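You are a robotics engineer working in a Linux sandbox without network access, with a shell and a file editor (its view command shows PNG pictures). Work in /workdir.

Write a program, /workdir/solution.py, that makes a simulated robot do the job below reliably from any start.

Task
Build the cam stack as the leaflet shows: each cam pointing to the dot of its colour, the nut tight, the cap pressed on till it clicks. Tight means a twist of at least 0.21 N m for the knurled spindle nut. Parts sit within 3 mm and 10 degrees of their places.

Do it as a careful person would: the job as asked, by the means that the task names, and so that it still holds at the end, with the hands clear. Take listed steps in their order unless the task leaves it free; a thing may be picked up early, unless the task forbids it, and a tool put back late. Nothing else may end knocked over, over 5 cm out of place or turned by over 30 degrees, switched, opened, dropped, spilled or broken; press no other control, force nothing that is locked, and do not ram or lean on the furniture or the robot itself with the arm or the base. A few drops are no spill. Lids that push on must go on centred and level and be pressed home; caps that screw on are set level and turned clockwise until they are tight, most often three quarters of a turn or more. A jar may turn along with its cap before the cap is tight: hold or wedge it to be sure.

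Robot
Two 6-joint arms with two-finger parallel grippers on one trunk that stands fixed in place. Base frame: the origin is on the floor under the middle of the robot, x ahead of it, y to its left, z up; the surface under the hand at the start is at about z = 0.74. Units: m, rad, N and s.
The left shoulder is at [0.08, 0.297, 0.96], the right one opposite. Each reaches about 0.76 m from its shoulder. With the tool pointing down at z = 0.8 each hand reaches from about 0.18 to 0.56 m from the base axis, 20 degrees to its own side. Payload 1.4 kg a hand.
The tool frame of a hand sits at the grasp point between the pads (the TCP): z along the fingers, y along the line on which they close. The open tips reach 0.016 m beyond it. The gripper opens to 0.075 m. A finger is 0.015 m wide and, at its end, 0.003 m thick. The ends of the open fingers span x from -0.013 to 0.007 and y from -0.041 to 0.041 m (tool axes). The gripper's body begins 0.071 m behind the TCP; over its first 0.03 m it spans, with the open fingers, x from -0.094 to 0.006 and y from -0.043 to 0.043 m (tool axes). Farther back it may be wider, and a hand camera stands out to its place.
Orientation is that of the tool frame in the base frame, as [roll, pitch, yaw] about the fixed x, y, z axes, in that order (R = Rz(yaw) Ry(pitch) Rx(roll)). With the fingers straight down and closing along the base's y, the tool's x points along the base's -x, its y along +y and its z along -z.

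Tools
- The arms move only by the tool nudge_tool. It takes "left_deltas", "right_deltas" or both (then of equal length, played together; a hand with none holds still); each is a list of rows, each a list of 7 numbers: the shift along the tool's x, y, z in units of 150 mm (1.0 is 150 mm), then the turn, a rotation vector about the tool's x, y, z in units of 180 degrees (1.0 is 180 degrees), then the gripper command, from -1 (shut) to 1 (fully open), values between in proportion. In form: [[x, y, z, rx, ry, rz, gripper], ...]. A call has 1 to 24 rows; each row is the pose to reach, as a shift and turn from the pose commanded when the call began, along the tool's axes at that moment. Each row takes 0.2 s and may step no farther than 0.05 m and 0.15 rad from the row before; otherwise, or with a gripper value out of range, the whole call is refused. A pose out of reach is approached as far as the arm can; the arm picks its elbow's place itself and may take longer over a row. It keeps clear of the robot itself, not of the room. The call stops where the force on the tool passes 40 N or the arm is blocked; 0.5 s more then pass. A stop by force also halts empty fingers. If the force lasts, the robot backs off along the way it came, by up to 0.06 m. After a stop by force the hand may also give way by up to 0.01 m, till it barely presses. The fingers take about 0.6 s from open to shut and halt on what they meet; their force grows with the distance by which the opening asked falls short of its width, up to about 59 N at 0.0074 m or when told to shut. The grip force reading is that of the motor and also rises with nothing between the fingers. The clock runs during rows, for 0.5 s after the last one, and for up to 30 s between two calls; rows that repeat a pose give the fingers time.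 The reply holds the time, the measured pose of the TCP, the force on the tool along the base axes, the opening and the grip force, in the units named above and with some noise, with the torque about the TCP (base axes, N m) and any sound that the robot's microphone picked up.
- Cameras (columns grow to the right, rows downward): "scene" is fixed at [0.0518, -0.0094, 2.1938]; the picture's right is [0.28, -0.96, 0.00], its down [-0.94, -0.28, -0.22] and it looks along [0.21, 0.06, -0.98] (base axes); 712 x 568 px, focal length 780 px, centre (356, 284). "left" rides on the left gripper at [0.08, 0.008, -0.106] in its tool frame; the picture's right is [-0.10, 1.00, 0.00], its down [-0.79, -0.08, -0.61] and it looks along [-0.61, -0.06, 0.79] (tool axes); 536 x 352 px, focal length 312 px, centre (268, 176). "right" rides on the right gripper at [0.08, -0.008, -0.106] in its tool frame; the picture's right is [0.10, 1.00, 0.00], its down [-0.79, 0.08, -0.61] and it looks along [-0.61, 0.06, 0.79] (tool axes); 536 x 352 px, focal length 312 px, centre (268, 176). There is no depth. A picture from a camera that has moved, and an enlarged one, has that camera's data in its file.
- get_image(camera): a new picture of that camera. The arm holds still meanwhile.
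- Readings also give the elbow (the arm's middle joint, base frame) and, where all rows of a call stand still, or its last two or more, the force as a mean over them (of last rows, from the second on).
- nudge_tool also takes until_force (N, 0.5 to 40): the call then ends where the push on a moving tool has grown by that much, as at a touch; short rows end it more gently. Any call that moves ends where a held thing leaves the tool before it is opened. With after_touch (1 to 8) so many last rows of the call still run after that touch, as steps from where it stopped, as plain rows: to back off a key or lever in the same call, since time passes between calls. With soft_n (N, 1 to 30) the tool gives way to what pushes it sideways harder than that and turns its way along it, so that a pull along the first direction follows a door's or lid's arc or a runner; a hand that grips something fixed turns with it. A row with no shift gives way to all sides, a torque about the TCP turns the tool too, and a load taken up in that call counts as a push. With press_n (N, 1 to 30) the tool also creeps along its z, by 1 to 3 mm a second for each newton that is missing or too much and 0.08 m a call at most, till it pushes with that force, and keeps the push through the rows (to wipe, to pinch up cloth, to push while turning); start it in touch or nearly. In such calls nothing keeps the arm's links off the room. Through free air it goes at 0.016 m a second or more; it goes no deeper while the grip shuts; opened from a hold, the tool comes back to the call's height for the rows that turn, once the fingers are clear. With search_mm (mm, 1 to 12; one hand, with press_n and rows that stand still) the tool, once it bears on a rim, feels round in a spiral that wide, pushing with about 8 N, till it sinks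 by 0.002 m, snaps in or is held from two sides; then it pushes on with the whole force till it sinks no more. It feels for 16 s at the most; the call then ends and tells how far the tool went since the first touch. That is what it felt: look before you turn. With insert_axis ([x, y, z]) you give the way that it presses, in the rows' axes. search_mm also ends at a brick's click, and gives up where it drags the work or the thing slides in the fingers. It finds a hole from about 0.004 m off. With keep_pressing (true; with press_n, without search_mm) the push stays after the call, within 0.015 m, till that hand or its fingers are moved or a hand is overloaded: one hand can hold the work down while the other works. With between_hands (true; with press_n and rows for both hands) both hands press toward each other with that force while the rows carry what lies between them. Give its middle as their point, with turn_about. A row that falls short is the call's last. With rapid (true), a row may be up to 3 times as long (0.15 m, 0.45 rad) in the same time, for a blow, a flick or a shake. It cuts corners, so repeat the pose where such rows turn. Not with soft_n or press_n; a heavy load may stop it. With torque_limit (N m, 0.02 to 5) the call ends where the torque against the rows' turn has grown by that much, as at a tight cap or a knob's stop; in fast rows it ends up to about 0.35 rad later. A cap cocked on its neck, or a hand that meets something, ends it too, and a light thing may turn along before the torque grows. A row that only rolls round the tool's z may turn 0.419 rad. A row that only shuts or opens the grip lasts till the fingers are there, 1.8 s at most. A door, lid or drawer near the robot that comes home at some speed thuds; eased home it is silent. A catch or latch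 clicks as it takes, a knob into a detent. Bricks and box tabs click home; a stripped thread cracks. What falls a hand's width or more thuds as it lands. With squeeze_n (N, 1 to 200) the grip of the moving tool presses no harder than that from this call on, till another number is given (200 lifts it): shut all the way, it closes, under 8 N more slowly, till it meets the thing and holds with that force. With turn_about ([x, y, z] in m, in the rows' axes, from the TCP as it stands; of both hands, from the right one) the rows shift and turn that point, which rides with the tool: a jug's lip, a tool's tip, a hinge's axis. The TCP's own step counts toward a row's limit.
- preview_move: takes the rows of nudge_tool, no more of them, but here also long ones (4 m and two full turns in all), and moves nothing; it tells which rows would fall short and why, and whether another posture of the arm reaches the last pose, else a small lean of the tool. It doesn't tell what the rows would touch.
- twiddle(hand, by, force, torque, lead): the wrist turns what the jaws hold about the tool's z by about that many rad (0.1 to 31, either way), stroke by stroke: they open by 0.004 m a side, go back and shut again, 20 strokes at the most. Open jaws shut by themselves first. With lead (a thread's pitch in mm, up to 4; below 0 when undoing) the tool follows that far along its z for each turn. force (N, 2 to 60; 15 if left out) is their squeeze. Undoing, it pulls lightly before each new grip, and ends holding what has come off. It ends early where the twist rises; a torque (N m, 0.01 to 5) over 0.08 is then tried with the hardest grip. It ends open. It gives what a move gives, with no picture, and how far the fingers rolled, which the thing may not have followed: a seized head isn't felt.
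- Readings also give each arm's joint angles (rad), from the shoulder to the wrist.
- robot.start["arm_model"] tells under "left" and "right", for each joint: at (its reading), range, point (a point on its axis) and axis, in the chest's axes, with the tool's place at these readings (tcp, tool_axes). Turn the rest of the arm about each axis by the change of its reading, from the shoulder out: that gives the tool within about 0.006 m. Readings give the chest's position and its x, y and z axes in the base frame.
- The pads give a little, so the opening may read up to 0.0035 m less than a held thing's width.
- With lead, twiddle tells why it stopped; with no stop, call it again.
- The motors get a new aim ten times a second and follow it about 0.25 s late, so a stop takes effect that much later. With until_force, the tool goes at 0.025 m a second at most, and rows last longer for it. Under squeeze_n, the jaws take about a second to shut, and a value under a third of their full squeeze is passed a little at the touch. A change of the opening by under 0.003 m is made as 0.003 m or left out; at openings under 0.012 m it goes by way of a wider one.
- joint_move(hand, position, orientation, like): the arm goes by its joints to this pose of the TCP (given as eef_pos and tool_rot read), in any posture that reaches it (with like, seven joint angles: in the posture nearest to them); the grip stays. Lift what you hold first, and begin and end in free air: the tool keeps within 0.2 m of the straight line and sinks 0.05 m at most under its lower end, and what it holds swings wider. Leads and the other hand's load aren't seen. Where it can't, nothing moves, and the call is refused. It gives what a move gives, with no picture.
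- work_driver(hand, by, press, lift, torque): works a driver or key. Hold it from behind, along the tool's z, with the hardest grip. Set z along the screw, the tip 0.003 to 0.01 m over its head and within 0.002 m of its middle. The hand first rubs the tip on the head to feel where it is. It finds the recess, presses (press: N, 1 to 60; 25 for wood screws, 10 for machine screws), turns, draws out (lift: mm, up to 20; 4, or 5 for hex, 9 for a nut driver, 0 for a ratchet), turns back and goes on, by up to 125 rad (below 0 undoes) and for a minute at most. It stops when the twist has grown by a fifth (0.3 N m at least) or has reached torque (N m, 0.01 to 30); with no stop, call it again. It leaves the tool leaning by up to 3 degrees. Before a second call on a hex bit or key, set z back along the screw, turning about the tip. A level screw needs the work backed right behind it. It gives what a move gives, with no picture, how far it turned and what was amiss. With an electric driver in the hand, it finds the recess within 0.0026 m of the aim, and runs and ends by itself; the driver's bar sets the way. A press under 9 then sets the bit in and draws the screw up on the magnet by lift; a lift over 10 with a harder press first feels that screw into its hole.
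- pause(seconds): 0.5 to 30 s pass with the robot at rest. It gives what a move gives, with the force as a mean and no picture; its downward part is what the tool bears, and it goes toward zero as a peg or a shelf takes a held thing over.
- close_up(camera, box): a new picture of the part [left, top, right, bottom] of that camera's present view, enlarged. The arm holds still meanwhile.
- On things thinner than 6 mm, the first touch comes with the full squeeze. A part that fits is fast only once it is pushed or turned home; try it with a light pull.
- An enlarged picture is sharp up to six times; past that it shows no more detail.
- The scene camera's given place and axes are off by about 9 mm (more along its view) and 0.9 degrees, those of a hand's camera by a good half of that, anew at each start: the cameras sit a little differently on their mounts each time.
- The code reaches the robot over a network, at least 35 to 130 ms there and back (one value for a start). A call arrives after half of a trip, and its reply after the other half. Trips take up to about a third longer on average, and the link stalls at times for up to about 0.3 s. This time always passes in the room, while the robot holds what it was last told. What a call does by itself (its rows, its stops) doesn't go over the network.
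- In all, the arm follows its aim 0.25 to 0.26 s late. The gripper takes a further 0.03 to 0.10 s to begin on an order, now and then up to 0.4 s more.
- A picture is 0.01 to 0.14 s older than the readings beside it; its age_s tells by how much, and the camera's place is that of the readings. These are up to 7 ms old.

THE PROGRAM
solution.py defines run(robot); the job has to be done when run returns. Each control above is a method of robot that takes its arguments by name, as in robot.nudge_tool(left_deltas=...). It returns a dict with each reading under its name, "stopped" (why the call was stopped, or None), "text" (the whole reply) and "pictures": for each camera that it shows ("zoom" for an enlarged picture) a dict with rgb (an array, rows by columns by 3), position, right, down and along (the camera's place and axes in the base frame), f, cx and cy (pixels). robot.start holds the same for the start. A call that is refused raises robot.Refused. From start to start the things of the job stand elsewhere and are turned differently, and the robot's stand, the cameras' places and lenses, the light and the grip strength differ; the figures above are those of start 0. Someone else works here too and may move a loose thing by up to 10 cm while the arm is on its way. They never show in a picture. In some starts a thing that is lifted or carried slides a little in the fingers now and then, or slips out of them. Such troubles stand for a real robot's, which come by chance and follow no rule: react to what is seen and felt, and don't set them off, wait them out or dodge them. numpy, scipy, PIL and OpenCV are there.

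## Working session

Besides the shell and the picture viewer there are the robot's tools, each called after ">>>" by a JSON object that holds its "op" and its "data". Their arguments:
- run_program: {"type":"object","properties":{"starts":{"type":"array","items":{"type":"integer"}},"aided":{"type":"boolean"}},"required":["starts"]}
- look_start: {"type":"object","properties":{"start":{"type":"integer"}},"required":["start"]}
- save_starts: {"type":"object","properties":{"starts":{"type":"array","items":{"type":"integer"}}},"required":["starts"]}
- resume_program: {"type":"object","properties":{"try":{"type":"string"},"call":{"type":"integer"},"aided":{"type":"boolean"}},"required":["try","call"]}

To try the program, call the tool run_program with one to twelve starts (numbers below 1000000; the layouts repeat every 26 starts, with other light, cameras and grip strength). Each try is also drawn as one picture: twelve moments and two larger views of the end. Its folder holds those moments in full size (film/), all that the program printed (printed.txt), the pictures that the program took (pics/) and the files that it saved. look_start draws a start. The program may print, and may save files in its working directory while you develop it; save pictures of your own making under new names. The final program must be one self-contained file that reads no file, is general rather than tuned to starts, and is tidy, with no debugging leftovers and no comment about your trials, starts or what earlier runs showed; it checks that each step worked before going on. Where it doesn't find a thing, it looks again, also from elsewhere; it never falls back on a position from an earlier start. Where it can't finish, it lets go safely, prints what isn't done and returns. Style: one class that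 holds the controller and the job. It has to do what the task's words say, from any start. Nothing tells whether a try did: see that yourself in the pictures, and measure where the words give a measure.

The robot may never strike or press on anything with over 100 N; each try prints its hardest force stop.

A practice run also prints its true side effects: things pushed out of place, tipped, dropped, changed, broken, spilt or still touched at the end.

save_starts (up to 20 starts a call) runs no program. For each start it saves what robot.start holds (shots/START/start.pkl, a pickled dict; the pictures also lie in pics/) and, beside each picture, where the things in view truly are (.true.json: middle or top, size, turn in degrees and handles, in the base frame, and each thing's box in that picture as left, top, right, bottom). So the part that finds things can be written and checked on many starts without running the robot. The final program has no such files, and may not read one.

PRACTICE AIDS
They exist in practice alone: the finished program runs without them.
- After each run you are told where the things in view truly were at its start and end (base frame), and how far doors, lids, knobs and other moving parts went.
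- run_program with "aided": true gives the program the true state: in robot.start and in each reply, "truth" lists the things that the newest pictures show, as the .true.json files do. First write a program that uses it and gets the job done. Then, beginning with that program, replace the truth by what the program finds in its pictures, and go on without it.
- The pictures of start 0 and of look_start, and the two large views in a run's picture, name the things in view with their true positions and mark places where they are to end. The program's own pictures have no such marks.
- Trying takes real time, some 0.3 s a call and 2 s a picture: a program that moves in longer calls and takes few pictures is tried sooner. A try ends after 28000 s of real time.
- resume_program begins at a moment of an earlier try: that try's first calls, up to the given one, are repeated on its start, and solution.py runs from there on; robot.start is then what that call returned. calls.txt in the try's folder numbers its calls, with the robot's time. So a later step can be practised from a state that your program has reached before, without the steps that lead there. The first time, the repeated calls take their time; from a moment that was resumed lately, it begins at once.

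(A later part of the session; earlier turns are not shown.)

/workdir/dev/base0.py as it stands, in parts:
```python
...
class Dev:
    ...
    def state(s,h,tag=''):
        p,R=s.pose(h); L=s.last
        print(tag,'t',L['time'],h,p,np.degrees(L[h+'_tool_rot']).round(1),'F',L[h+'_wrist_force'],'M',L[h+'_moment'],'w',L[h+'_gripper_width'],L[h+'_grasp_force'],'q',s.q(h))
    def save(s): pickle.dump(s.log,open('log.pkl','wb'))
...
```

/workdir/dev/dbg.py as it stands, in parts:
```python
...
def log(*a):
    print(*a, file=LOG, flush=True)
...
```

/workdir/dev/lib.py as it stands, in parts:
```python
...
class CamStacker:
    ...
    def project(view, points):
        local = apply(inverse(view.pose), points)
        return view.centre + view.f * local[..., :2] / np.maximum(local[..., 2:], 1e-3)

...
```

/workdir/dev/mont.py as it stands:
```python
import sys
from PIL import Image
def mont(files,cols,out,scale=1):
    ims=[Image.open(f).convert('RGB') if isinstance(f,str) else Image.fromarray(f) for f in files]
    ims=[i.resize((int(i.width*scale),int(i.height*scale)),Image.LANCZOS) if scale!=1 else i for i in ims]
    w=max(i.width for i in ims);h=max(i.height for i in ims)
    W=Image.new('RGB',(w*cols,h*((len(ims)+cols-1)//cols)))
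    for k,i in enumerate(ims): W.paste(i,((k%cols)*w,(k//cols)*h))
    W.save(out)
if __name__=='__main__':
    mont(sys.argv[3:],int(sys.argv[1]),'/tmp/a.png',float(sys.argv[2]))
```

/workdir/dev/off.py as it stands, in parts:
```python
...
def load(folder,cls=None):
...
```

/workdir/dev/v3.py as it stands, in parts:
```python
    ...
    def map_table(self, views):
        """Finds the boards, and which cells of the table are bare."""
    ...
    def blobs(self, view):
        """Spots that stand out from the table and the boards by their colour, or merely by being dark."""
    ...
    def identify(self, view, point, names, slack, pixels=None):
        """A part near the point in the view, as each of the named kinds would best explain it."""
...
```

```bash
cd /workdir/runs/040_start4; ls | grep -v '^d0' | tr '\n' ' '; echo; sed -n '1,400p' log.txt | awk '$1>=115 && $1<=175' | cut -c1-170 | head -40; ls d01[2-6]*
```

```text
calls.txt ck_0048_0.pkl ck_0073_0h.pkl ck_0090_0u.pkl ck_0093_1.pkl ck_0105_1h.pkl ck_0122_1u.pkl ck_0125_2.pkl ck_0144_2r.pkl ck_0148_2.pkl ck_0166_2r.pkl ck_0170_2.pkl ck_0188_2r.pkl ck_0192_2.pkl ck_0210_2r.pkl ck_0214_2.pkl ck_0232_2r.pkl ck_0236_2.pkl film film.png log.txt pics printed.txt solution.py state.pkl 
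 117   lined 6 [0.4 0.4 0.1|0.4 0.4 -4.2]
 118   slid to 117.0 [0.1 1.3 -0.0|0.2 -0.1 -0.1] F 3.3
 119   slid to 100.9 [1.2 -0.4 0.3|0.1 -0.1 -0.2] F 3.1
 124    learn right stand 0.76/0.98 [0.1 -0.3 1.1|0.0 -0.2 0.1] 
 125 ON SPINDLE ring 0.77 [0.2 -0.5 0.2|-0.1 0.3 0.0]
 125 DONE ring t 214
 125 neg not on spindle white 0.11 [0.0 0.0 4.0|0.1 -0.1 1.2]
 128   identify cam 0.65 ring 0.29 sleeve 0.50 nut 0.28 cap 0.22 [ 1.7 -6.8 -1.7] tilt 0
 128    learn left table 0.66/1.00 [0.0 0.0 -0.8|0.0 0.0 0.0] 
 130   identify cam 0.70 ring 0.33 sleeve 0.36 nut 0.29 cap 0.16 [2.6 0.6 0.3] tilt 1
 130    learn left table 0.72/1.00 [0.0 0.0 -1.1|0.0 0.0 0.0] 
 132   identify cam 0.48 ring 0.25 sleeve 0.31 nut 0.23 cap 0.17 [-2.  -0.4  5.6] tilt 15
 132    learn left table 0.69/1.00 [0.0 0.0 -8.0|0.0 0.0 0.0] 
 134   identify cam 0.74 ring 0.33 sleeve 0.34 nut 0.26 cap 0.22 [-0.1 -0.6 -5.7] tilt 1
 134    learn left table 0.76/1.00 [0.0 0.0 -0.4|0.0 0.0 0.0] 
 136   identify cam 0.69 ring 0.29 sleeve 0.29 nut 0.29 cap 0.21 [ 0.2  0.6 -0. ] tilt 1
 136    learn left table 0.70/1.00 [0.0 0.0 -0.9|0.0 0.0 0.0] 
 138   identify cam 0.46 ring 0.27 sleeve 0.26 nut 0.24 cap 0.18 [-1.8  0.6  5.9] tilt 16
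 138    learn left table 0.67/1.00 [0.0 0.0 -7.9|0.0 0.0 0.0] 
 140   identify cam 0.74 ring 0.33 sleeve 0.31 nut 0.26 cap 0.30 [ 0.5 -0.6 -5.9] tilt 1
 140    learn left table 0.75/1.00 [0.0 0.0 -0.0|0.0 0.0 0.0] 
 142   identify cam 0.70 ring 0.31 sleeve 0.38 nut 0.29 cap 0.21 [ 1.1 -0.5  0.1] tilt 1
 142    learn left table 0.71/1.00 [0.0 0.0 -0.3|0.0 0.0 0.0] 
 144   identify cam 0.48 ring 0.29 sleeve 0.25 nut 0.24 cap 0.21 [-2.5  1.5  5.2] tilt 14
 144    learn left table 0.66/1.00 [0.0 0.0 -7.7|0.0 0.0 0.0] 
 144 SETBACK RuntimeError('the white could not be picked up') fetch < advance < advance
 148    learn left stand 0.73/0.99 [0.6 -0.4 1.1|-0.0 -0.1 -0.1] 
 150   identify cam 0.66 ring 0.30 sleeve 0.28 nut 0.31 cap 0.26 [-0.7  2.  -5.5] tilt 0
 150    learn left table 0.67/1.00 [0.0 0.0 0.1|0.0 0.0 0.0] 
 152   identify cam 0.71 ring 0.31 sleeve 0.36 nut 0.29 cap 0.19 [ 1.4 -0.9  0.1] tilt 1
 152    learn left table 0.72/1.00 [0.0 0.0 0.3|0.0 0.0 0.0] 
 154   identify cam 0.47 ring 0.28 sleeve 0.35 nut 0.22 cap 0.19 [-1.5  0.1  6. ] tilt 15
 154    learn left table 0.68/1.00 [0.0 0.0 -8.1|0.0 0.0 0.0] 
 156   identify cam 0.72 ring 0.31 sleeve 0.30 nut 0.25 cap 0.27 [-0.2 -1.  -6. ] tilt 1
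 156    learn left table 0.74/1.00 [0.0 0.0 0.4|0.0 0.0 0.0] 
 158   identify cam 0.71 ring 0.32 sleeve 0.35 nut 0.36 cap 0.19 [ 0.2  0.1 -0. ] tilt 1
 158    learn left table 0.73/1.00 [0.0 0.0 -0.4|0.0 0.0 0.0] 
 160   identify cam 0.64 ring 0.32 sleeve 0.23 nut 0.20 cap 0.19 [-0.9  1.4  1.4] tilt 4
 160    learn left table 0.66/1.00 [0.0 0.0 -2.4|0.0 0.0 0.0] 
 162   identify cam 0.66 ring 0.34 sleeve 0.28 nut 0.33 cap 0.31 [-1.6 -0.5 -1.3] tilt 1
d0124_stand.jpg
d0125_seat.jpg
d0128_ident.jpg
d0130_ident.jpg
d0132_ident.jpg
d0134_ident.jpg
d0136_ident.jpg
d0138_ident.jpg
d0140_ident.jpg
d0142_ident.jpg
d0144_ident.jpg
d0148_stand.jpg
d0150_ident.jpg
d0152_ident.jpg
d0154_ident.jpg
d0156_ident.jpg
d0158_ident.jpg
d0160_ident.jpg
d0162_ident.jpg
d0164_ident.jpg
d0166_ident.jpg
```

```bash
cd /workdir/runs/040_start10; awk '$1>=120 && $1<=260' log.txt | grep -v learn | cut -c1-170 | head -60; echo; awk '$1>=515 && $1<=570' log.txt | grep -v learn | cut -c1-170 | head -14
```

```text
 121 ON SPINDLE ring 0.78 [0.0 0.0 -0.2|0.1 0.0 0.1]
 121 DONE ring t 226
 121 neg not on spindle white 0.16 [0.1 0.1 10.0|-0.1 -0.1 1.1]
 124   identify cam 0.41 ring 0.25 sleeve 0.29 nut 0.36 cap 0.10 [-2.7 -7.1 -1.5] tilt 50
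 130   identify cam 0.57 ring 0.28 sleeve 0.32 nut 0.21 cap 0.19 [-2.3 -0.4  2.5] tilt 127
 132   identify cam 0.58 ring 0.31 sleeve 0.36 nut 0.20 cap 0.16 [-4.  -0.5  2.1] tilt 128
 134   identify cam 0.40 ring 0.33 sleeve 0.44 nut 0.35 cap 0.21 [ 6.7 -0.3 -3.5] tilt 124
 140   identify cam 0.57 ring 0.16 sleeve 0.34 nut 0.21 cap 0.19 [-2.2 -0.7  2.4] tilt 127
 142   identify cam 0.58 ring 0.32 sleeve 0.30 nut 0.20 cap 0.14 [-4.7 -0.8  2.1] tilt 128
 144   identify cam 0.39 ring 0.41 sleeve 0.35 nut 0.31 cap 0.15 [3.7 5.6 3.5] tilt 119
 150   identify cam 0.57 ring 0.29 sleeve 0.37 nut 0.19 cap 0.19 [-3.1 -0.6  2.5] tilt 127
 152   identify cam 0.58 ring 0.35 sleeve 0.30 nut 0.24 cap 0.21 [-3.7 -0.6  2.1] tilt 128
 152 SETBACK RuntimeError('the white could not be picked up') fetch < advance < advance
 159   identify cam 0.37 ring 0.33 sleeve 0.24 nut 0.27 cap 0.24 [ 5.2  3.4 -1.4] tilt 123
 165   identify cam 0.25 ring 0.26 sleeve 0.27 nut 0.21 cap 0.19 [-12.1   4.3   7.4] tilt 127
 171   identify cam 0.56 ring 0.26 sleeve 0.36 nut 0.28 cap 0.20 [-3.4 -0.6  2.5] tilt 127
 173   identify cam 0.58 ring 0.34 sleeve 0.27 nut 0.22 cap 0.19 [-3.4 -1.4  2. ] tilt 128
 175   identify cam 0.50 ring 0.30 sleeve 0.27 nut 0.29 cap 0.24 [ 3.2  0.1 -4.5] tilt 56
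 177   identify cam 0.57 ring 0.31 sleeve 0.30 nut 0.28 cap 0.20 [-2.7  5.2  6.3] tilt 126
 179   identify cam 0.51 ring 0.25 sleeve 0.17 nut 0.28 cap 0.24 [ 2.9 -5.1 -6.2] tilt 56
 181   identify cam 0.58 ring 0.29 sleeve 0.27 nut 0.21 cap 0.20 [-0.7  2.2  2.6] tilt 126
 183   identify cam 0.59 ring 0.27 sleeve 0.29 nut 0.26 cap 0.18 [-3.3 -1.   1.8] tilt 127
 183 SETBACK RuntimeError('the white could not be picked up') fetch < advance < advance
 190   identify cam 0.41 ring 0.30 sleeve 0.40 nut 0.25 cap 0.27 [ 7.8  1.3 -3.5] tilt 124
 196   identify cam 0.56 ring 0.25 sleeve 0.37 nut 0.28 cap 0.25 [-3.2 -1.4  2.5] tilt 127
 198   identify cam 0.57 ring 0.43 sleeve 0.27 nut 0.28 cap 0.27 [ 0.4 -2.  -2.2] tilt 56
 200   identify cam 0.58 ring 0.30 sleeve 0.31 nut 0.27 cap 0.21 [-2.1  2.6  1.4] tilt 125
 202   identify cam 0.52 ring 0.32 sleeve 0.34 nut 0.27 cap 0.21 [ 2.8 -2.4 -1.7] tilt 55
 204   identify cam 0.36 ring 0.30 sleeve 0.28 nut 0.24 cap 0.20 [-2.6  6.  -7.5] tilt 7
 210   identify cam 0.56 ring 0.28 sleeve 0.37 nut 0.29 cap 0.19 [-2.8 -0.8  2.5] tilt 127
 212   identify cam 0.58 ring 0.32 sleeve 0.29 nut 0.23 cap 0.18 [-6.6  0.5  2.1] tilt 128
 214   identify cam 0.56 ring 0.48 sleeve 0.31 nut 0.29 cap 0.29 [ 4.8 -2.2 -4.3] tilt 56
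 214 SETBACK RuntimeError('the white could not be picked up') fetch < advance < advance
 220   identify cam 0.55 ring 0.29 sleeve 0.34 nut 0.25 cap 0.20 [-1.9  7.2  6.1] tilt 126
 222   identify cam 0.50 ring 0.24 sleeve 0.31 nut 0.28 cap 0.21 [ 2.3 -5.6 -6.1] tilt 56
 224   identify cam 0.58 ring 0.29 sleeve 0.33 nut 0.30 cap 0.25 [-0.7  2.3  2.5] tilt 126
 226   identify cam 0.58 ring 0.27 sleeve 0.30 nut 0.24 cap 0.21 [-3.9 -1.4  1.9] tilt 127
 228   identify cam 0.52 ring 0.27 sleeve 0.28 nut 0.28 cap 0.25 [ 3.1 -0.6 -3.5] tilt 56
 230   identify cam 0.58 ring 0.19 sleeve 0.22 nut 0.27 cap 0.22 [ 0.2  0.8 -1.1] tilt 55
 232   identify cam 0.57 ring 0.29 sleeve 0.31 nut 0.23 cap 0.18 [1.1 0.9 2.8] tilt 126
 234   identify cam 0.58 ring 0.32 sleeve 0.28 nut 0.24 cap 0.21 [-4.4 -0.9  1.8] tilt 128
 236   identify cam 0.58 ring 0.44 sleeve 0.28 nut 0.29 cap 0.29 [ 1.4 -1.  -4.4] tilt 56
 236 SETBACK RuntimeError('the white could not be picked up') fetch < advance < advance
 242   identify cam 0.55 ring 0.30 sleeve 0.36 nut 0.29 cap 0.22 [-2.1  6.7  6.2] tilt 126
 244   identify cam 0.50 ring 0.32 sleeve 0.20 nut 0.27 cap 0.21 [ 3.7 -5.9 -6.2] tilt 56
 246   identify cam 0.58 ring 0.30 sleeve 0.15 nut 0.24 cap 0.25 [-1.   2.5  2.6] tilt 126
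 248   identify cam 0.58 ring 0.32 sleeve 0.31 nut 0.24 cap 0.22 [-2.9 -1.6  1.9] tilt 127
 250   identify cam 0.52 ring 0.27 sleeve 0.28 nut 0.28 cap 0.24 [ 2.6 -0.7 -4.5] tilt 56
 252   identify cam 0.57 ring 0.30 sleeve 0.32 nut 0.25 cap 0.18 [-0.1  2.3  2.5] tilt 126
 254   identify cam 0.58 ring 0.32 sleeve 0.35 nut 0.21 cap 0.21 [-3.4 -1.   2.1] tilt 127
 255  pick cam left cost 6.4 tilt 28 span 9 elbow 2.50 [394.3 119.7 757.1]
 257    refit cam 0.77 [6.4 -5.1 -3.3|-2.0 -5.9 2.8]

 515   slid to 131.0 [1.6 1.3 1.2|0.2 -0.3 -0.0] F 1.5
 516    refit ring 0.70 [-0.3 -0.4 0.4|-0.4 0.6 -0.3]
 517   lined 2 [0.5 0.2 -0.6|-0.8 0.7 1.5]
 518   slid to 117.0 [0.9 -0.5 -2.2|-0.2 0.1 -0.1] F -0.3
 519   slid to 110.1 [-0.6 1.1 0.4|-0.0 -0.0 0.1] F 1.8
 525 ON SPINDLE ring 0.71 [0.3 0.0 -0.9|-0.2 -0.1 -0.6]
 525 DONE ring t 1102
 525 neg not on spindle orange 0.13 [0.1 0.1 0.1|0.2 -0.5 -0.4]
 528   identify cam 0.73 ring 0.26 sleeve 0.25 nut 0.25 cap 0.00 [-3.2 -1.8 -0.4] tilt 1
 530   identify cam 0.74 ring 0.36 sleeve 0.24 nut 0.31 cap 0.00 [-1.7  2.5 -0.1] tilt 1
 532   identify cam 0.81 ring 0.28 sleeve 0.25 nut 0.29 cap 0.00 [ 0.4 -1.   0.5] tilt 2
 534   identify cam 0.76 ring 0.39 sleeve 0.25 nut 0.29 cap 0.00 [ 0.1 -1.  -0.5] tilt 1
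 536   identify cam 0.74 ring 0.33 sleeve 0.23 nut 0.30 cap 0.00 [-2.2  1.7 -0. ] tilt 1
 538   identify cam 0.81 ring 0.26 sleeve 0.25 nut 0.29 cap 0.00 [ 0.8 -0.7  0.3] tilt 2
```

```bash
cd /workdir/runs; python3 ../dev/mont.py 3 1 040_start4/d0128_ident.jpg 040_start4/d0130_ident.jpg 040_start4/d0132_ident.jpg 040_start10/d0130_ident.jpg 040_start10/d0132_ident.jpg 040_start10/d0175_ident.jpg 040_start10/d0528_ident.jpg 040_start10/d0530_ident.jpg 040_start10/d0532_ident.jpg
```

```text
(no output)
```

View /tmp/a.png

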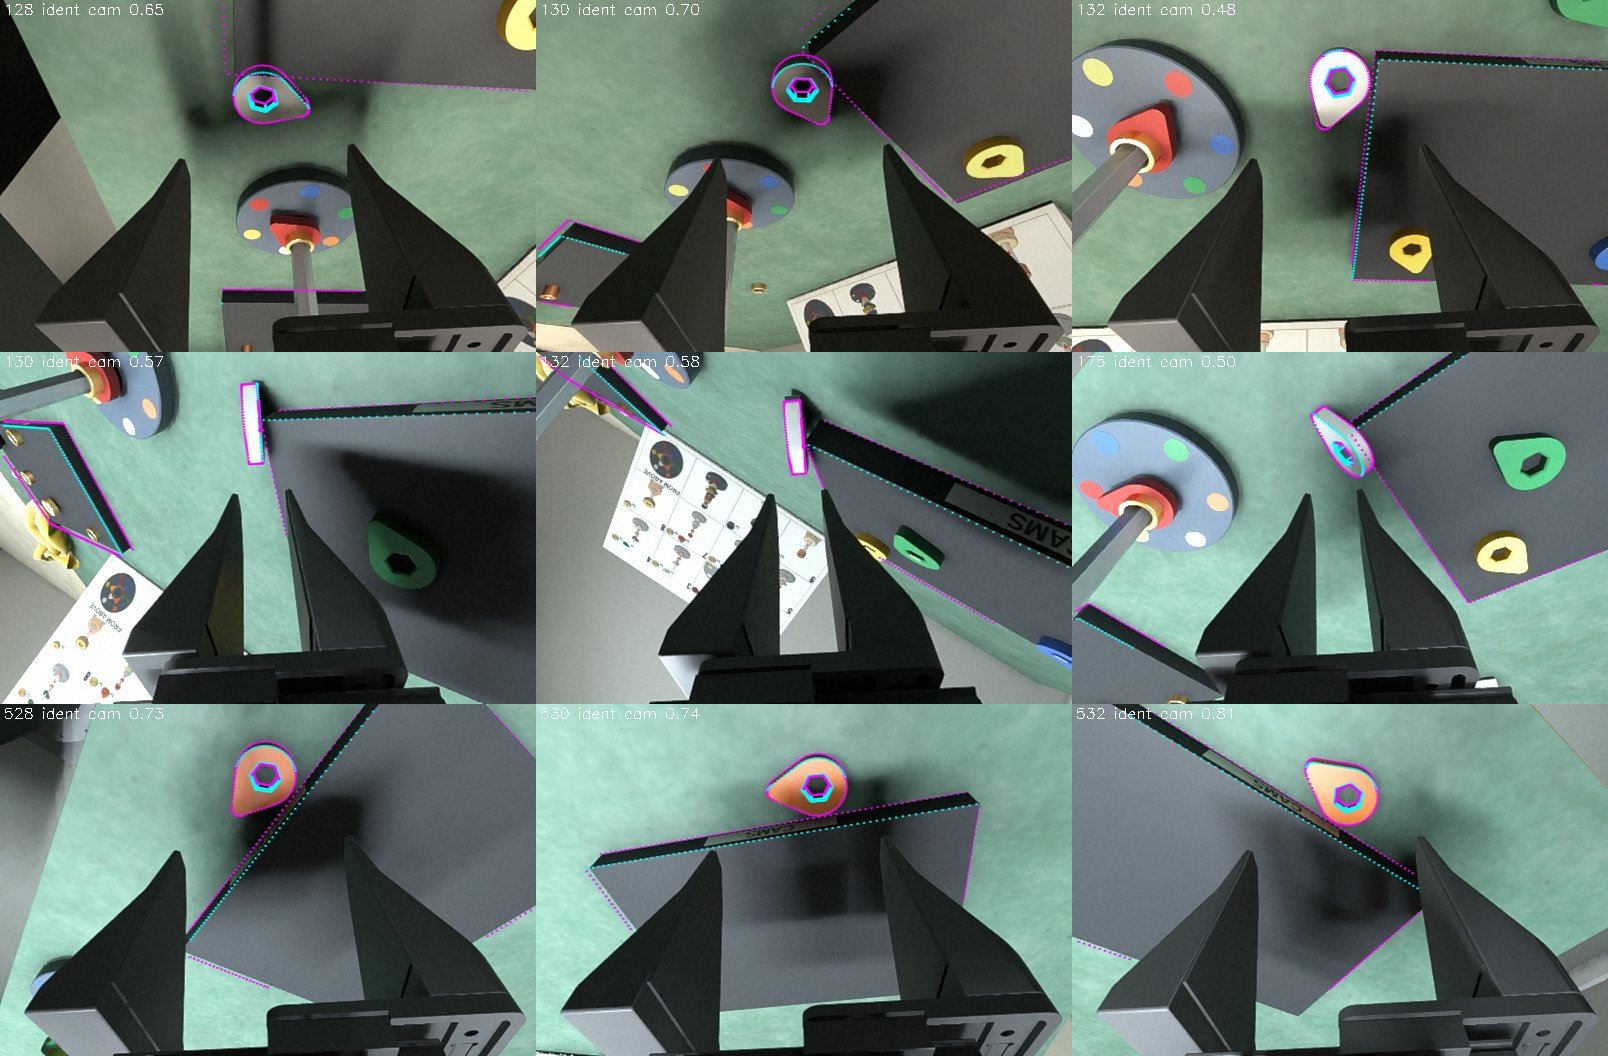

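```bash
cd /workdir/runs/040_start11; awk '$1>=800 && $1<=1010' log.txt | grep -v -E "learn|swivel" | cut -c1-170 | head -50; grep -n -E "SETBACK|pick |picked|stage| place" log.txt | tail -32 | cut -c1-150; cat printed.txt | tail -5
```

```text
 818 TIGHTENED 0.34 idle 0.11 left lean 6
 823 DONE nut t 1446
 823 neg not on spindle sleeve 0.16 [0.1 -0.0 2.2|-0.0 0.0 0.0]
 826   identify cam 0.25 ring 0.26 sleeve 0.77 nut 0.22 cap 0.12 [1.1 2.6 0.2] tilt 2
 827  pick sleeve right cost 1.5 tilt 14 span 18 elbow 1.77 [ 438.  -432.7  747.3]
 829    refit sleeve 0.79 [1.5 -2.4 -2.7|-1.2 -0.8 3.1]
 835  picked True width 16.7 [ 3.2  0.  12.2]
 836    refit sleeve 0.77 [0.6 -0.4 -0.8|0.2 -0.1 -0.7]
 836  place sleeve right slant 15 [ 2.8 -0.2 13.1]
 838    refit sleeve 0.82 [0.2 0.2 -0.3|-0.1 -0.0 0.3]
 838    track FAILED
 838 SETBACK RuntimeError('the sleeve or the spindle is not where it should be') line_up < line_up < slip_over < place < place < deliver < advance < advance
 843    refit sleeve 0.72 [-0.5 -0.5 0.5|-0.1 -0.0 0.2]
 843  place sleeve right slant 15 [ 3.  -0.3 12.7]
 845    refit sleeve 0.84 [0.4 0.4 -0.5|-0.1 -0.2 0.5]
 847   lined 3 [0.5 0.4 -1.5|0.4 0.4 -0.1]
 848   slid to 170.0 [0.6 1.4 1.0|0.1 -0.0 -0.0] F 2.7
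 849   slid to 145.6 [1.1 1.0 1.0|0.2 -0.1 -0.1] F 2.0
 855 ON SPINDLE sleeve 0.73 [-0.0 -0.2 -0.3|-0.3 0.1 0.0]
 855 DONE sleeve t 1496
 855 neg not on spindle cap 0.08 [-0.1 0.0 0.1|0.0 -0.1 0.0]
 923    track FAILED
 972    track FAILED
211: 372  pick cam left cost 5.2 tilt 34 span 9 elbow 1.28 [611.9 482.3 758.4]
213: 375  picked False width 20.9 
234: 498 SETBACK RuntimeError('the blue could not be picked up') fetch < advance < advance
241: 523  pick cam left cost 4.9 tilt 49 span 9 elbow 1.65 [609.5 482.6 758.1]
244: 532  picked True width 8.1 [ 1.4  0.  23.2]
245: 532  stage
250: 543  pick cam left cost 1.7 tilt -3 span 36 elbow 1.76 [412.8 323.4 745.1]
253: 551  picked True width 34.3 [ 1.5  0.  13.6]
255: 552  place blue left slant -2 [ 0.2 -0.3 13.6]
277: 581  pick ring right cost 1.8 tilt 10 span 24 elbow 1.76 [ 391.3 -501.1  744.9]
280: 588  picked True width 22.2 [ 1.8  0.  14.3]
282: 589  place ring right slant 12 [ 2.6 -0.2 14.6]
299: 611  pick cam left cost 1.8 tilt -2 span 36 elbow 1.45 [483.2 246.7 745.1]
302: 622  picked False width 48.4 
305: 624  pick cam left cost 1.7 tilt -2 span 36 elbow 1.47 [483.3 247.9 745.1]
308: 633  picked True width 34.5 [ 1.   0.  13.8]
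310: 634  place orange left slant 1 [ 0.4 -0.3 13.6]
327: 656  pick nut right cost 0.9 tilt 16 span 32 elbow 1.14 [ 564.4 -319.7  765.6]
330: 663  picked True width 30.8 [ 2.7  0.  12. ]
332: 664  place nut right slant 17 [ 1.8 -0.2 12.8]
389: 827  pick sleeve right cost 1.5 tilt 14 span 18 elbow 1.77 [ 438.  -432.7  747.3]
392: 835  picked True width 16.7 [ 3.2  0.  12.2]
394: 836  place sleeve right slant 15 [ 2.8 -0.2 13.1]
397: 838 SETBACK RuntimeError('the sleeve or the spindle is not where it should be') line_up < line_up < slip_over < place < place < deliver < advance
400: 843  place sleeve right slant 15 [ 3.  -0.3 12.7]
480:1295 SETBACK RuntimeError('the cap could not be picked up') fetch < advance < advance
552:1739 SETBACK RuntimeError('the cap could not be picked up') fetch < advance < advance
613:2139 SETBACK RuntimeError('the cap could not be picked up') fetch < advance < advance
618:2152  pick cap right cost 0.8 tilt 15 span 30 elbow 1.78 [ 456.1 -302.2  769.3]
621:2159  picked True width 28.6 [ 0.8  0.  11.9]
623:2160  place cap right slant 17 [-1.9 -0.7 14.5]
659:2212 SETBACK RuntimeError('the cap does not go onto the spindle') slip_over < place < place < deliver < advance < advance
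Setback: the sleeve or the spindle is not where it should be.
Setback: the cap could not be picked up.
Setback: the cap could not be picked up.
Setback: the cap could not be picked up.
stacked 13 real 5842
```

```bash
cd /workdir/runs/040_start2; awk '($1>=295 && $1<=325) || /STOPPED|TEXT/' log.txt | cut -c1-190 | head -30; sed -n '305,313p' calls.txt | cut -c1-250
```

```text
 298   identify cam 0.09 ring 0.63 sleeve 0.39 nut 0.31 cap 0.25 [ 4.4  5.8 -0.5] tilt 2
 298    learn right table 0.64/1.00 [0.0 0.0 -1.9|0.0 0.0 0.0] 
 299  pick ring right cost 1.7 tilt 6 span 24 elbow 1.38 [ 484.5 -200.5  745. ]
 301    refit ring 0.51 [-0.7 2.5 -2.7|1.0 -0.8 0.4]
 301    learn right table 0.51/1.00 [0.0 0.0 -2.5|0.0 0.0 0.0] 
 308  picked True width 22.1 [ 2.8  0.  14.4]
 309    refit ring 0.86 [-0.7 -5.5 1.9|-0.4 -1.4 -19.4]
 309  place ring right slant 7 [ 8.1 -0.  11.9]
  STOPPED 310 stopped in row 15 (right hand): the held thing left the tool; the commanded pose is now the measured one
  TEXT 310 heard: thud
 310 SETBACK RuntimeError('the right arm was stopped on its way') travel < place < place < deliver < advance < advance
  TEXT 311 heard: thud
 315    learn right stand 0.79/0.81 [-0.9 1.4 -0.2|0.2 0.1 -0.1] 
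 321    learn right stand 0.79/0.98 [0.2 0.4 0.5|0.0 -0.1 -0.2] 
 322 not on spindle ring 0.16 [-0.0 0.3 0.5|0.2 -0.1 0.0]
 323 not on spindle ring 0.20 [-0.0 0.2 5.5|-0.0 -0.1 0.0]
 325    learn right stand 0.80/0.94 [0.8 -0.4 0.7|0.1 0.0 -0.4] 
305 524.5 s nudge_tool
306 525.7 s nudge_tool
307 527.1 s nudge_tool
308 528.9 s nudge_tool
309 529.0 s close_up
310 532.7 s nudge_tool
311 533.6 s nudge_tool
312 535.0 s nudge_tool
313 536.2 s nudge_tool
```

```bash
cd /workdir/runs; python3 ../dev/mont.py 3 1 040_start2/d0298_ident.jpg 040_start2/d0301_refit.jpg 040_start2/d0309_refit.jpg 040_start11/d0838_trackfail.jpg 040_start11/d2153_refit.jpg 040_start11/d2154_refit.jpg 040_start11/d2160_refit.jpg 040_start11/d2162_refit.jpg 2>&1 | tail -1; ls 040_start11/d21[4-9]* | tr '\n' ' '; awk '$1>=2148' 040_start11/log.txt | grep -v learn | cut -c1-150 | head -30;  awk '$1>=605 && $1<=625' 040_start11/log.txt | cut -c1-150
```

```text
FileNotFoundError: [Errno 2] No such file or directory: '040_start11/d2153_refit.jpg'
040_start11/d2143_stand.jpg 040_start11/d2145_ident.jpg 040_start11/d2151_ident.jpg 040_start11/d2154_refit.jpg 040_start11/d2160_refit.jpg 040_start11/d2162_refit.jpg 040_start11/d2162_stand.jpg 040_start11/d2172_refit.jpg 040_start11/d2172_stand.jpg 040_start11/d2177_refit.jpg 040_start11/d2177_stand.jpg 040_start11/d2188_refit.jpg 040_start11/d2188_stand.jpg 040_start11/d2193_refit.jpg 040_start11/d2193_stand.jpg 2151   identify cam 0.20 ring 0.26 sleeve 0.35 nut 0.43 cap 0.45 [ 1.6  3.6 -0.8] tilt 1
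2152  pick cap right cost 0.8 tilt 15 span 30 elbow 1.78 [ 456.1 -302.2  769.3]
2154    refit cap 0.53 [0.3 0.5 -2.7|-2.1 1.2 2.7]
2159  picked True width 28.6 [ 0.8  0.  11.9]
2160    refit cap 0.58 [3.3 0.8 -1.8|0.3 -1.6 1.2]
2160  place cap right slant 17 [-1.9 -0.7 14.5]
2162    refit cap 0.72 [0.8 0.7 -0.8|0.5 -0.7 0.3]
2169   lined 8 [0.6 -0.3 -0.4|0.3 -0.2 1.5]
2170   slid to 174.0 [-1.9 0.6 7.9|0.3 -0.2 0.3] F 7.9
2171   slid to 189.0 [0.4 -3.1 2.2|-0.1 -0.4 -0.3] F -3.7
2172    refit cap 0.68 [0.1 0.1 -0.1|0.1 -0.3 0.3]
2174   lined 3 [0.7 0.3 1.5|-0.2 -0.2 0.5]
2175   slid to 174.0 [0.6 -0.3 8.6|0.6 -0.7 0.2] F 6.3
2176   slid to 189.0 [-1.7 1.1 0.8|0.1 -0.1 0.0] F -4.6
2177    refit cap 0.68 [-0.0 -0.0 0.0|-0.1 0.1 0.2]
2185   lined 9 [0.6 -0.1 0.5|-0.2 -0.0 -0.2]
2186   slid to 174.0 [-0.6 -1.1 8.7|0.3 -0.5 0.1] F 6.0
2187   slid to 189.0 [-1.1 -0.2 1.1|-0.0 -0.1 0.1] F -3.3
2188    refit cap 0.70 [0.0 -0.0 0.0|-0.0 0.4 -0.6]
2190   lined 3 [-0.1 -0.4 -1.3|-0.3 1.1 2.5]
2191   slid to 174.0 [-0.6 0.3 8.9|0.3 -0.4 0.1] F 5.6
2192   slid to 189.0 [0.4 -2.2 1.4|0.3 -0.2 -0.1] F -3.8
2193    refit cap 0.68 [0.1 0.0 -0.1|0.3 -0.5 0.3]
2200   lined 8 [-0.7 0.1 0.3|-0.5 0.5 0.5]
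2201   slid to 174.0 [-1.1 -0.5 9.0|0.3 -0.6 -0.1] F 5.5
2202   slid to 189.0 [-0.3 -1.2 2.9|0.3 -0.2 0.0] F -5.3
2203    refit cap 0.67 [-0.1 0.0 0.0|-0.3 0.1 0.5]
2205   lined 3 [-0.5 -0.0 -0.2|-1.1 -0.1 -1.1]
2206   slid to 174.0 [0.1 -0.8 8.8|0.3 -0.5 -0.1] F 6.3
2207   slid to 189.0 [-1.0 -0.5 1.8|-0.1 0.0 0.1] F -3.8
 606    learn right stand 0.81/0.98 [-0.3 -0.9 0.4|-0.0 -0.0 -0.1] 
 607 ON SPINDLE ring 0.80 [0.1 -0.2 -0.5|-0.0 -0.2 -0.0]
 607 DONE ring t 1030
 607 neg not on spindle orange 0.10 [0.2 -0.0 0.3|-0.3 0.3 0.0]
 610   identify cam 0.68 ring 0.26 sleeve 0.19 nut 0.23 cap 0.00 [ 0.9 -1.  -0. ] tilt 2
 610    learn left table 0.70/1.00 [0.0 0.0 -0.7|0.0 0.0 0.0] 
 611  pick cam left cost 1.8 tilt -2 span 36 elbow 1.45 [483.2 246.7 745.1]
 613    refit cam 0.82 [-0.6 -0.9 -0.7|1.7 -0.8 -0.1]
 613    learn left table 0.82/1.00 [0.0 0.0 -0.1|0.0 0.0 0.0] 
 622  picked False width 48.4 
 623   identify cam 0.71 ring 0.25 sleeve 0.24 nut 0.25 cap 0.00 [0.9 2.1 0.8] tilt 2
 623    learn left table 0.71/1.00 [0.0 0.0 0.1|0.0 0.0 0.0] 
 624  pick cam left cost 1.7 tilt -2 span 36 elbow 1.47 [483.3 247.9 745.1]
```

```bash
cd /workdir/runs; python3 ../dev/mont.py 3 1 040_start2/d0298_ident.jpg 040_start2/d0301_refit.jpg 040_start2/d0309_refit.jpg 040_start11/d0838_trackfail.jpg 040_start11/d2145_ident.jpg 040_start11/d2151_ident.jpg 040_start11/d2154_refit.jpg 040_start11/d2160_refit.jpg 040_start11/d2172_refit.jpg; cd ../dev; python3 - <<'E'
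import pickle
s=pickle.load(open('../runs/040_start11/state.pkl','rb'))
for t in s['start']['truth']:
    print({k:v for k,v in t.items() if k in('name','centre','tilt','yaw')})
E
```

```text
{'name': 'spindle stand', 'centre': [0.599, -0.031, 0.826], 'yaw': -20.0, 'tilt': 0}
{'name': 'red cam', 'centre': [0.619, 0.414, 0.762], 'yaw': -166.0, 'tilt': 0}
{'name': 'brass spacer ring', 'centre': [0.506, -0.185, 0.762], 'yaw': -94.0, 'tilt': 0}
{'name': 'white cam', 'centre': [0.423, 0.147, 0.744], 'yaw': 83.0, 'tilt': 0}
{'name': 'brass spacer ring', 'centre': [0.409, -0.386, 0.752], 'yaw': -100.0, 'tilt': 90}
{'name': 'green cam', 'centre': [0.572, 0.304, 0.762], 'yaw': -162.0, 'tilt': 0}
{'name': 'brass spacer ring', 'centre': [0.513, -0.421, 0.752], 'yaw': 175.0, 'tilt': 56}
{'name': 'yellow cam', 'centre': [0.645, 0.294, 0.762], 'yaw': -64.0, 'tilt': 0}
{'name': 'brass spacer ring', 'centre': [0.67, -0.166, 0.744], 'yaw': 92.0, 'tilt': 0}
{'name': 'blue cam', 'centre': [0.617, 0.482, 0.755], 'yaw': 0.0, 'tilt': 90}
{'name': 'brass spacer ring', 'centre': [0.471, -0.242, 0.762], 'yaw': 139.0, 'tilt': 0}
{'name': 'orange cam', 'centre': [0.487, 0.243, 0.744], 'yaw': -68.0, 'tilt': 0}
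{'name': 'bronze bearing sleeve', 'centre': [0.449, -0.433, 0.747], 'yaw': -2.0, 'tilt': 180}
{'name': 'knurled spindle nut', 'centre': [0.572, -0.32, 0.765], 'yaw': -98.0, 'tilt': 0}
{'name': 'black spindle cap', 'centre': [0.465, -0.302, 0.769], 'yaw': 151.0, 'tilt': 0}
{'name': 'black parts board', 'centre': [0.537, -0.283, 0.749], 'yaw': -98.0, 'tilt': 0}
```

View /tmp/a.png

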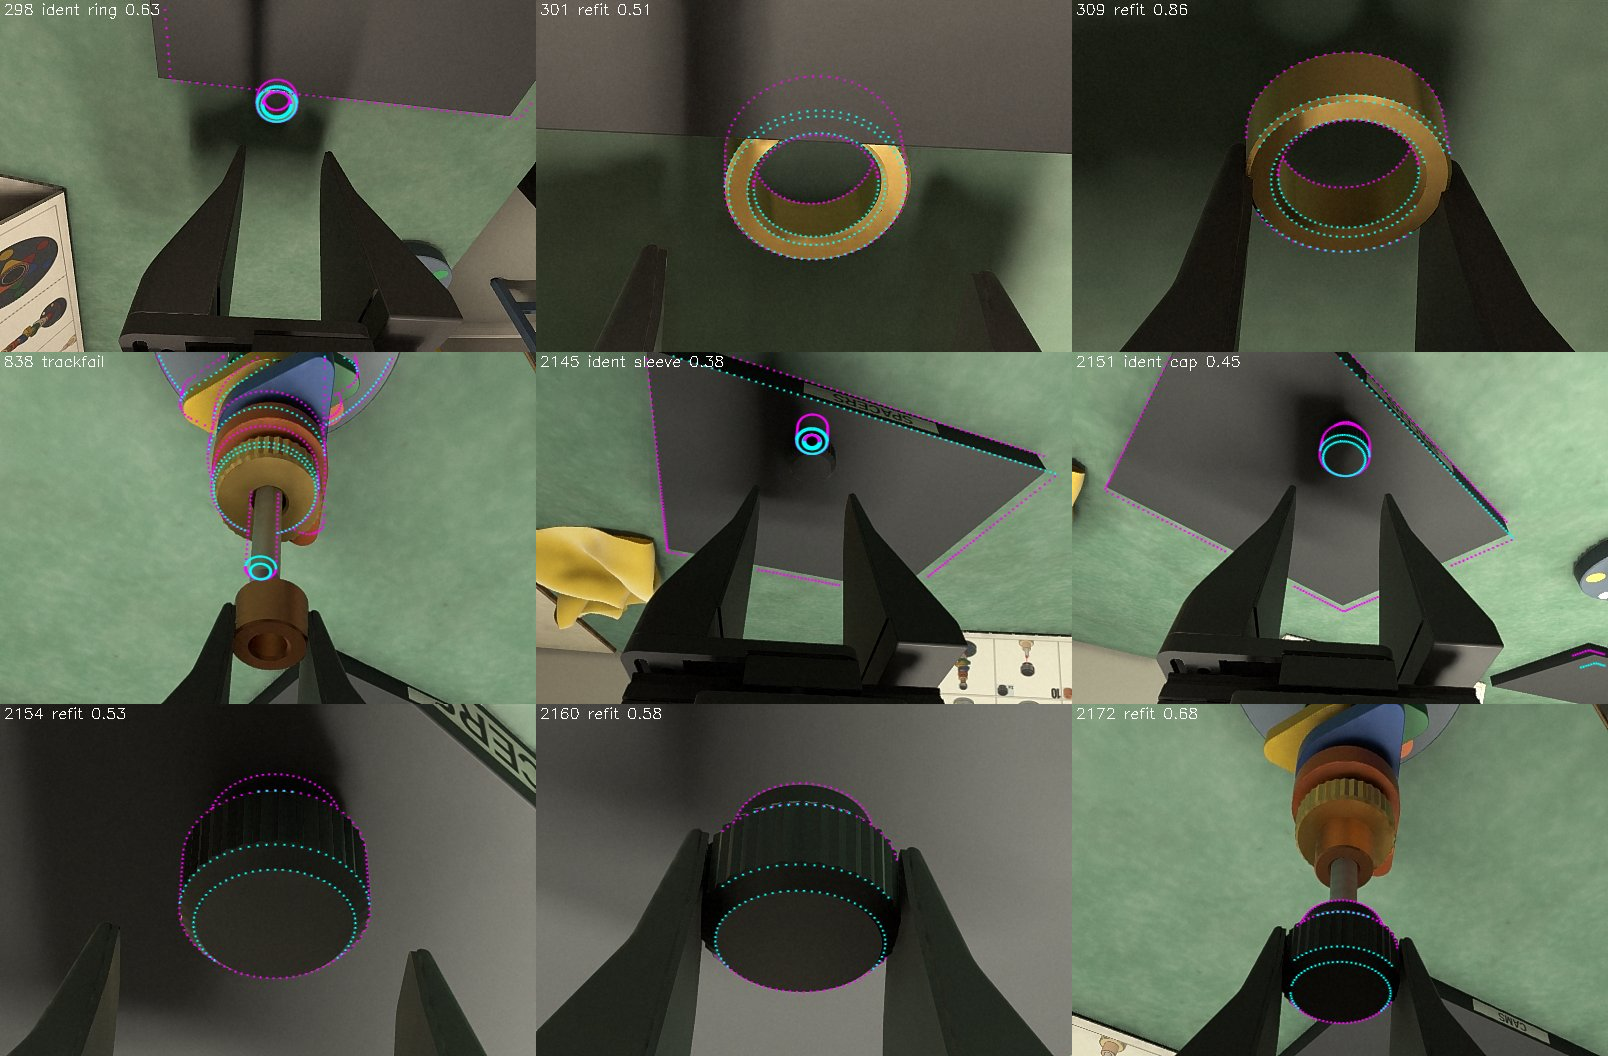

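```bash
cd /workdir/runs; for d in 036_start* 040_start*; do echo "$d $(grep -A6 'pick cap' $d/log.txt | grep -E 'picked|place' | cut -c6- | tr '\n' ' ')"; grep -A40 'place cap' $d/log.txt | grep -E 'slid to 17' | cut -c6- | awk '{printf "     %s", $0} END {print ""}' | cut -c1-240; done | grep -v '^ *$' | cut -c1-240
python3 - <<'E'
from PIL import Image
import numpy as np
fs=['040_start11/d2160_refit.jpg','040_start11/d2172_refit.jpg','040_start11/d2172_stand.jpg']
boxes=[(130,50,400,320),(190,150,360,340),(190,100,360,290)]
out=[]
for f,b in zip(fs,boxes):
    im=Image.open(f).crop(b).resize((540,560),Image.LANCZOS)
    a=(np.asarray(im)/255.)**0.5*255
    out.append(a.astype(np.uint8))
Image.fromarray(np.hstack(out)).save('/tmp/a.png')
E
```

```text
036_start0 
036_start18 
036_start22 
       slid to 174.0 [1.3 0.8 -0.4|0.2 -0.1 0.2] F 2.9
036_start7  picked True width 28.9 [ 4.1  0.  11.5]  place cap right slant 8 [ 3.1  0.2 14.1] 
       slid to 174.0 [-2.4 -0.7 9.6|0.4 -0.4 0.1] F 4.4       slid to 174.0 [0.9 1.5 0.5|0.2 0.0 -0.1] F 2.5
040_start0  picked False width 41.7   picked True width 28.6 [ 1.2  0.  11. ]  place cap right slant 13 [-1.   0.3 14. ] 
       slid to 174.0 [1.5 0.1 -0.7|0.0 -0.3 0.1] F 2.8
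040_start1  picked False width 42.0   picked True width 28.9 [ 1.5  0.  10.8]  place cap right slant 13 [-2.1 -0.  14.3] 
       slid to 174.0 [-0.0 -0.4 7.9|0.3 -0.2 -0.1] F 9.6       slid to 174.0 [0.7 -1.0 9.0|0.2 -0.8 -0.4] F 5.0       slid to 174.0 [-0.7 -0.9 7.7|-0.1 -0.3 0.0] F 8.6       slid to 174.0 [-1.6 1.8 7.7|0.5 -0.2 0.4] F 7.4       slid to 174.
040_start10 
040_start11  picked True width 28.6 [ 0.8  0.  11.9]  place cap right slant 17 [-1.9 -0.7 14.5] 
       slid to 174.0 [-1.9 0.6 7.9|0.3 -0.2 0.3] F 7.9       slid to 174.0 [0.6 -0.3 8.6|0.6 -0.7 0.2] F 6.3       slid to 174.0 [-0.6 -1.1 8.7|0.3 -0.5 0.1] F 6.0       slid to 174.0 [-0.6 0.3 8.9|0.3 -0.4 0.1] F 5.6       slid to 174.0 [-
040_start12  picked True width 28.9 [ 2.3  0.  12.3]  place cap right slant 7 [-0.3  0.3 13.9] 
       slid to 174.0 [-0.1 0.2 8.8|0.7 -0.7 0.3] F 6.3       slid to 174.0 [-0.8 -0.2 8.3|0.6 -0.5 -0.1] F 3.4       slid to 174.0 [1.3 0.5 -0.8|0.1 -0.3 -0.1] F 2.1
040_start18  picked True width 28.3 [ 0.1  0.  12.4]  picked True width 28.8 [ 1.   0.  12.7]  picked True width 28.8 [ 3.3  0.  12.5]  place cap right slant 14 [ 0.   0.4 15.5] 
       slid to 174.0 [-0.4 -0.1 8.1|0.6 -0.5 -0.1] F 5.7       slid to 174.0 [-0.5 -0.4 7.9|0.4 -0.5 0.1] F 5.4       slid to 174.0 [0.7 1.1 1.7|0.4 -0.1 -0.2] F 3.0
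040_start2 
040_start3  picked True width 28.9 [ 2.7  0.  11.4]  place cap right slant 9 [ 1.3  0.2 14.3] 
       slid to 174.0 [2.1 0.8 0.3|0.1 -0.2 -0.2] F 2.6
040_start4 
040_start5  picked True width 28.8 [-1.  0. 13.]  place cap right slant 24 [-3.4  0.4 15.6] 
       slid to 174.0 [-1.0 0.4 6.4|0.0 0.2 -0.4] F 9.3       slid to 174.0 [1.3 2.6 2.1|0.9 -0.2 -0.4] F 2.8
040_start8  picked True width 28.4 [ 0.3  0.  11.2]  place cap right slant 8 [-0.4  0.5 13.1] 
       slid to 174.0 [0.9 1.2 0.0|0.2 -0.1 0.0] F 1.9
040_start9  picked True width 28.5 [ 2.   0.  10.9]  place cap right slant 7 [-0.3  0.6 14.2] 
       slid to 174.0 [0.1 2.1 3.4|0.3 -0.3 0.0] F 2.4
```

View /tmp/a.png

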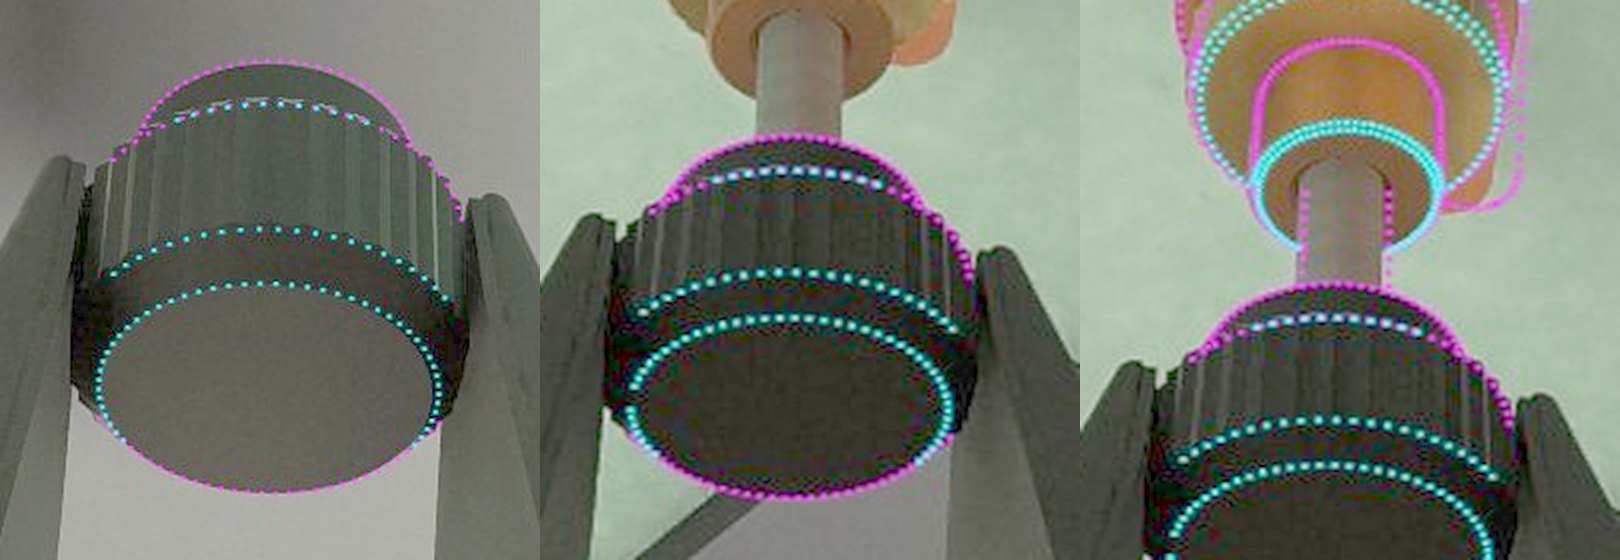

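```bash
cd /workdir/dev; cat > st1.py <<'E'
import re,glob,sys,numpy as np
np.set_printoptions(precision=1,suppress=True,linewidth=200)
num=lambda s:np.array(re.findall(r'-?\d+\.?\d*',s),float)
D={};S={}
for f in sum([glob.glob('../runs/%s_start*/log.txt'%n) for n in sys.argv[1:]],[]):
    pk=None;cur=None
    for l in open(f):
        if 'picked True' in l: pk=num(l[l.index('['):])
        if ' place ' in l and 'SETBACK' not in l:
            w=l.split(); cur=(w[2] if w[2] in('ring','nut','sleeve','cap') else 'cam',w[3]); first={}
            if pk is not None: D.setdefault(cur[0],[]).append(num(l[l.index('['):])-pk); pk=None
        if 'slid to' in l:
            v=num(l[l.index('slid'):]); a=np.pi/4*(1 if cur[1]=='right' else -1)
            e=np.array([v[1]*np.cos(a)+v[2]*np.sin(a),-v[1]*np.sin(a)+v[2]*np.cos(a),v[3]])
            S.setdefault((cur[0],v[0],'stall' if v[3]>4.8 else 'ok'),[]).append(e)
for k,v in D.items(): print(k,len(v),np.median(v,0),np.std(v,0))
for k,v in sorted(S.items()):
    if k[1] in(117,167.5,170,170.5,174): print(k,len(v),np.mean(v,0),np.std(v,0))
E
python3 st1.py 036 040
```

```text
cam 89 [ 0.1 -0.1 -0.2] [1.2 0.3 1. ]
ring 76 [ 0.   0.  -0.1] [1.3 0.2 0.9]
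nut 13 [-0.6  0.   0.3] [1.1 0.1 0.7]
sleeve 11 [0.  0.1 0.4] [0.9 0.2 0.7]
cap 11 [-2.4  0.3  2.9] [0.9 0.3 0.6]
('cam', np.float64(117.0), 'ok') 90 [ 0.8 -0.2  1.2] [1.1 1.2 1.3]
('cam', np.float64(117.0), 'stall') 2 [0.2 0.1 6.8] [0.6 0.9 1.3]
('cam', np.float64(167.5), 'ok') 91 [ 0.6  0.5 -0.8] [1.  1.5 1.8]
('cap', np.float64(174.0), 'ok') 10 [1.7 0.3 0.8] [0.5 1.  1.4]
('cap', np.float64(174.0), 'stall') 24 [-0.4  0.3  8.3] [0.6 1.  0.7]
('nut', np.float64(170.5), 'ok') 13 [ 0.3  0.2 -0.3] [0.5 1.  1.1]
('nut', np.float64(170.5), 'stall') 1 [2.2 1.6 9.3] [0. 0. 0.]
('ring', np.float64(117.0), 'ok') 75 [0.5 0.4 0.8] [0.7 0.8 1.5]
('ring', np.float64(117.0), 'stall') 9 [0.5 0.6 6.6] [1.3 0.8 1.3]
('ring', np.float64(167.5), 'ok') 75 [ 0.5 -0.7 -1.2] [1.  1.4 2.2]
('sleeve', np.float64(170.0), 'ok') 11 [0.6 0.5 0.1] [0.6 0.7 1.6]
('sleeve', np.float64(170.0), 'stall') 1 [ 3.3 -0.2 10. ] [0. 0. 0.]
```

```bash
cd /workdir/dev; cat off.py; cat > o14.py <<'E'
from off import *
import sys
from PIL import Image
J,views,st=load(sys.argv[1])
J.map_table(views)
tr=[t for ts in [st['start']['truth']]+[t for t in st['truths'] if t] for t in ts if 'cap' in t['name']][0]; print(tr['centre'],tr['tilt'])
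ims=[]
for k,v in enumerate(views):
    px=J.project(v,np.array(tr['centre'])+[-0.009,0,0])
    if (px>0).all() and (px<v.size).all() and v.free[int(px[1]),int(px[0])]:
        sp=[s for s in J.blobs(v) if np.linalg.norm((s.point-tr['centre'])[:2])<0.04]
        out=[]
        for s in sp:
            p=J.identify(v,s.point,['cap'],0.013,s.pixels); out.append((s.dark,round(s.size,3),round(p.merit,2),round(p.found.score,2)))
        print(k,px.round(),out)
        ims.append(np.asarray(Image.fromarray(v.rgb).crop((px[0]-60,px[1]-60,px[0]+60,px[1]+60)).resize((360,360))))
Image.fromarray(((np.hstack(ims)/255)**.6*255).astype(np.uint8)).save('/tmp/a.png')
E
```

```text
import pickle,glob,sys,os,time,json
D=os.path.dirname(os.path.abspath(__file__))
exec(open(D+'/lib.py').read())
from mont import mont
np.set_printoptions(precision=4,suppress=True,linewidth=200)
KINDS=None
def load(folder,cls=None):
    global KINDS
    d=pickle.load(open(folder+'/state.pkl','rb'))
    cls=cls or CamStacker
    if KINDS is not None: cls.make_kinds=lambda s:KINDS
    J=cls(Record(start=d['start'])); KINDS=J.kinds
    J.errors,J.doubt=d['errors'],d['doubt']
    for a,q in zip(J.arms,d['joints']): a.joints=q
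    views=[]
    for v in d['views']:
        w=J.make_view(dict(rgb=v['rgb'],f=v['f'],cx=v['centre'][0]+.5,cy=v['centre'][1]+.5),v['pose'])
        w.free=np.unpackbits(v['free'])[:w.free.size].reshape(w.free.shape)>0
        w.arm=J.arms[v['arm']=='right']; w.arm.cast=v['cast']; w.joints=v['joints']; w.width=.075; J.mask_hand(w); views.append(w)
    things=[]
    for t in d['truths'][::-1]:
        for x in t or []:
            if not any(y['name']==x['name'] and (('ring' not in x['name'] and 'board' not in x['name']) or np.linalg.norm(np.subtract(y['centre'],x['centre']))<.012) for y in things): things.append(x)
    return J,views,things,d
def draw(J,view,items,scale=1,gamma=1,others=()):
    im=cv2.resize((255*(view.rgb/255.)**gamma).astype(np.uint8),None,fx=scale,fy=scale,interpolation=cv2.INTER_CUBIC)
    for shape,pose in items:
        idx,rim=J.visible(shape,pose,view.pose[:3,3],others)
        px,n,l,j,ins=J.outline(view,shape,pose,idx)
        for p,r in zip(px[ins],rim[ins]): cv2.circle(im,tuple(np.rint(((p+.5)*scale-.5)*16).astype(int)),8,(255,0,255) if r else (0,255,255),-1,cv2.LINE_AA,4)
    return im
```

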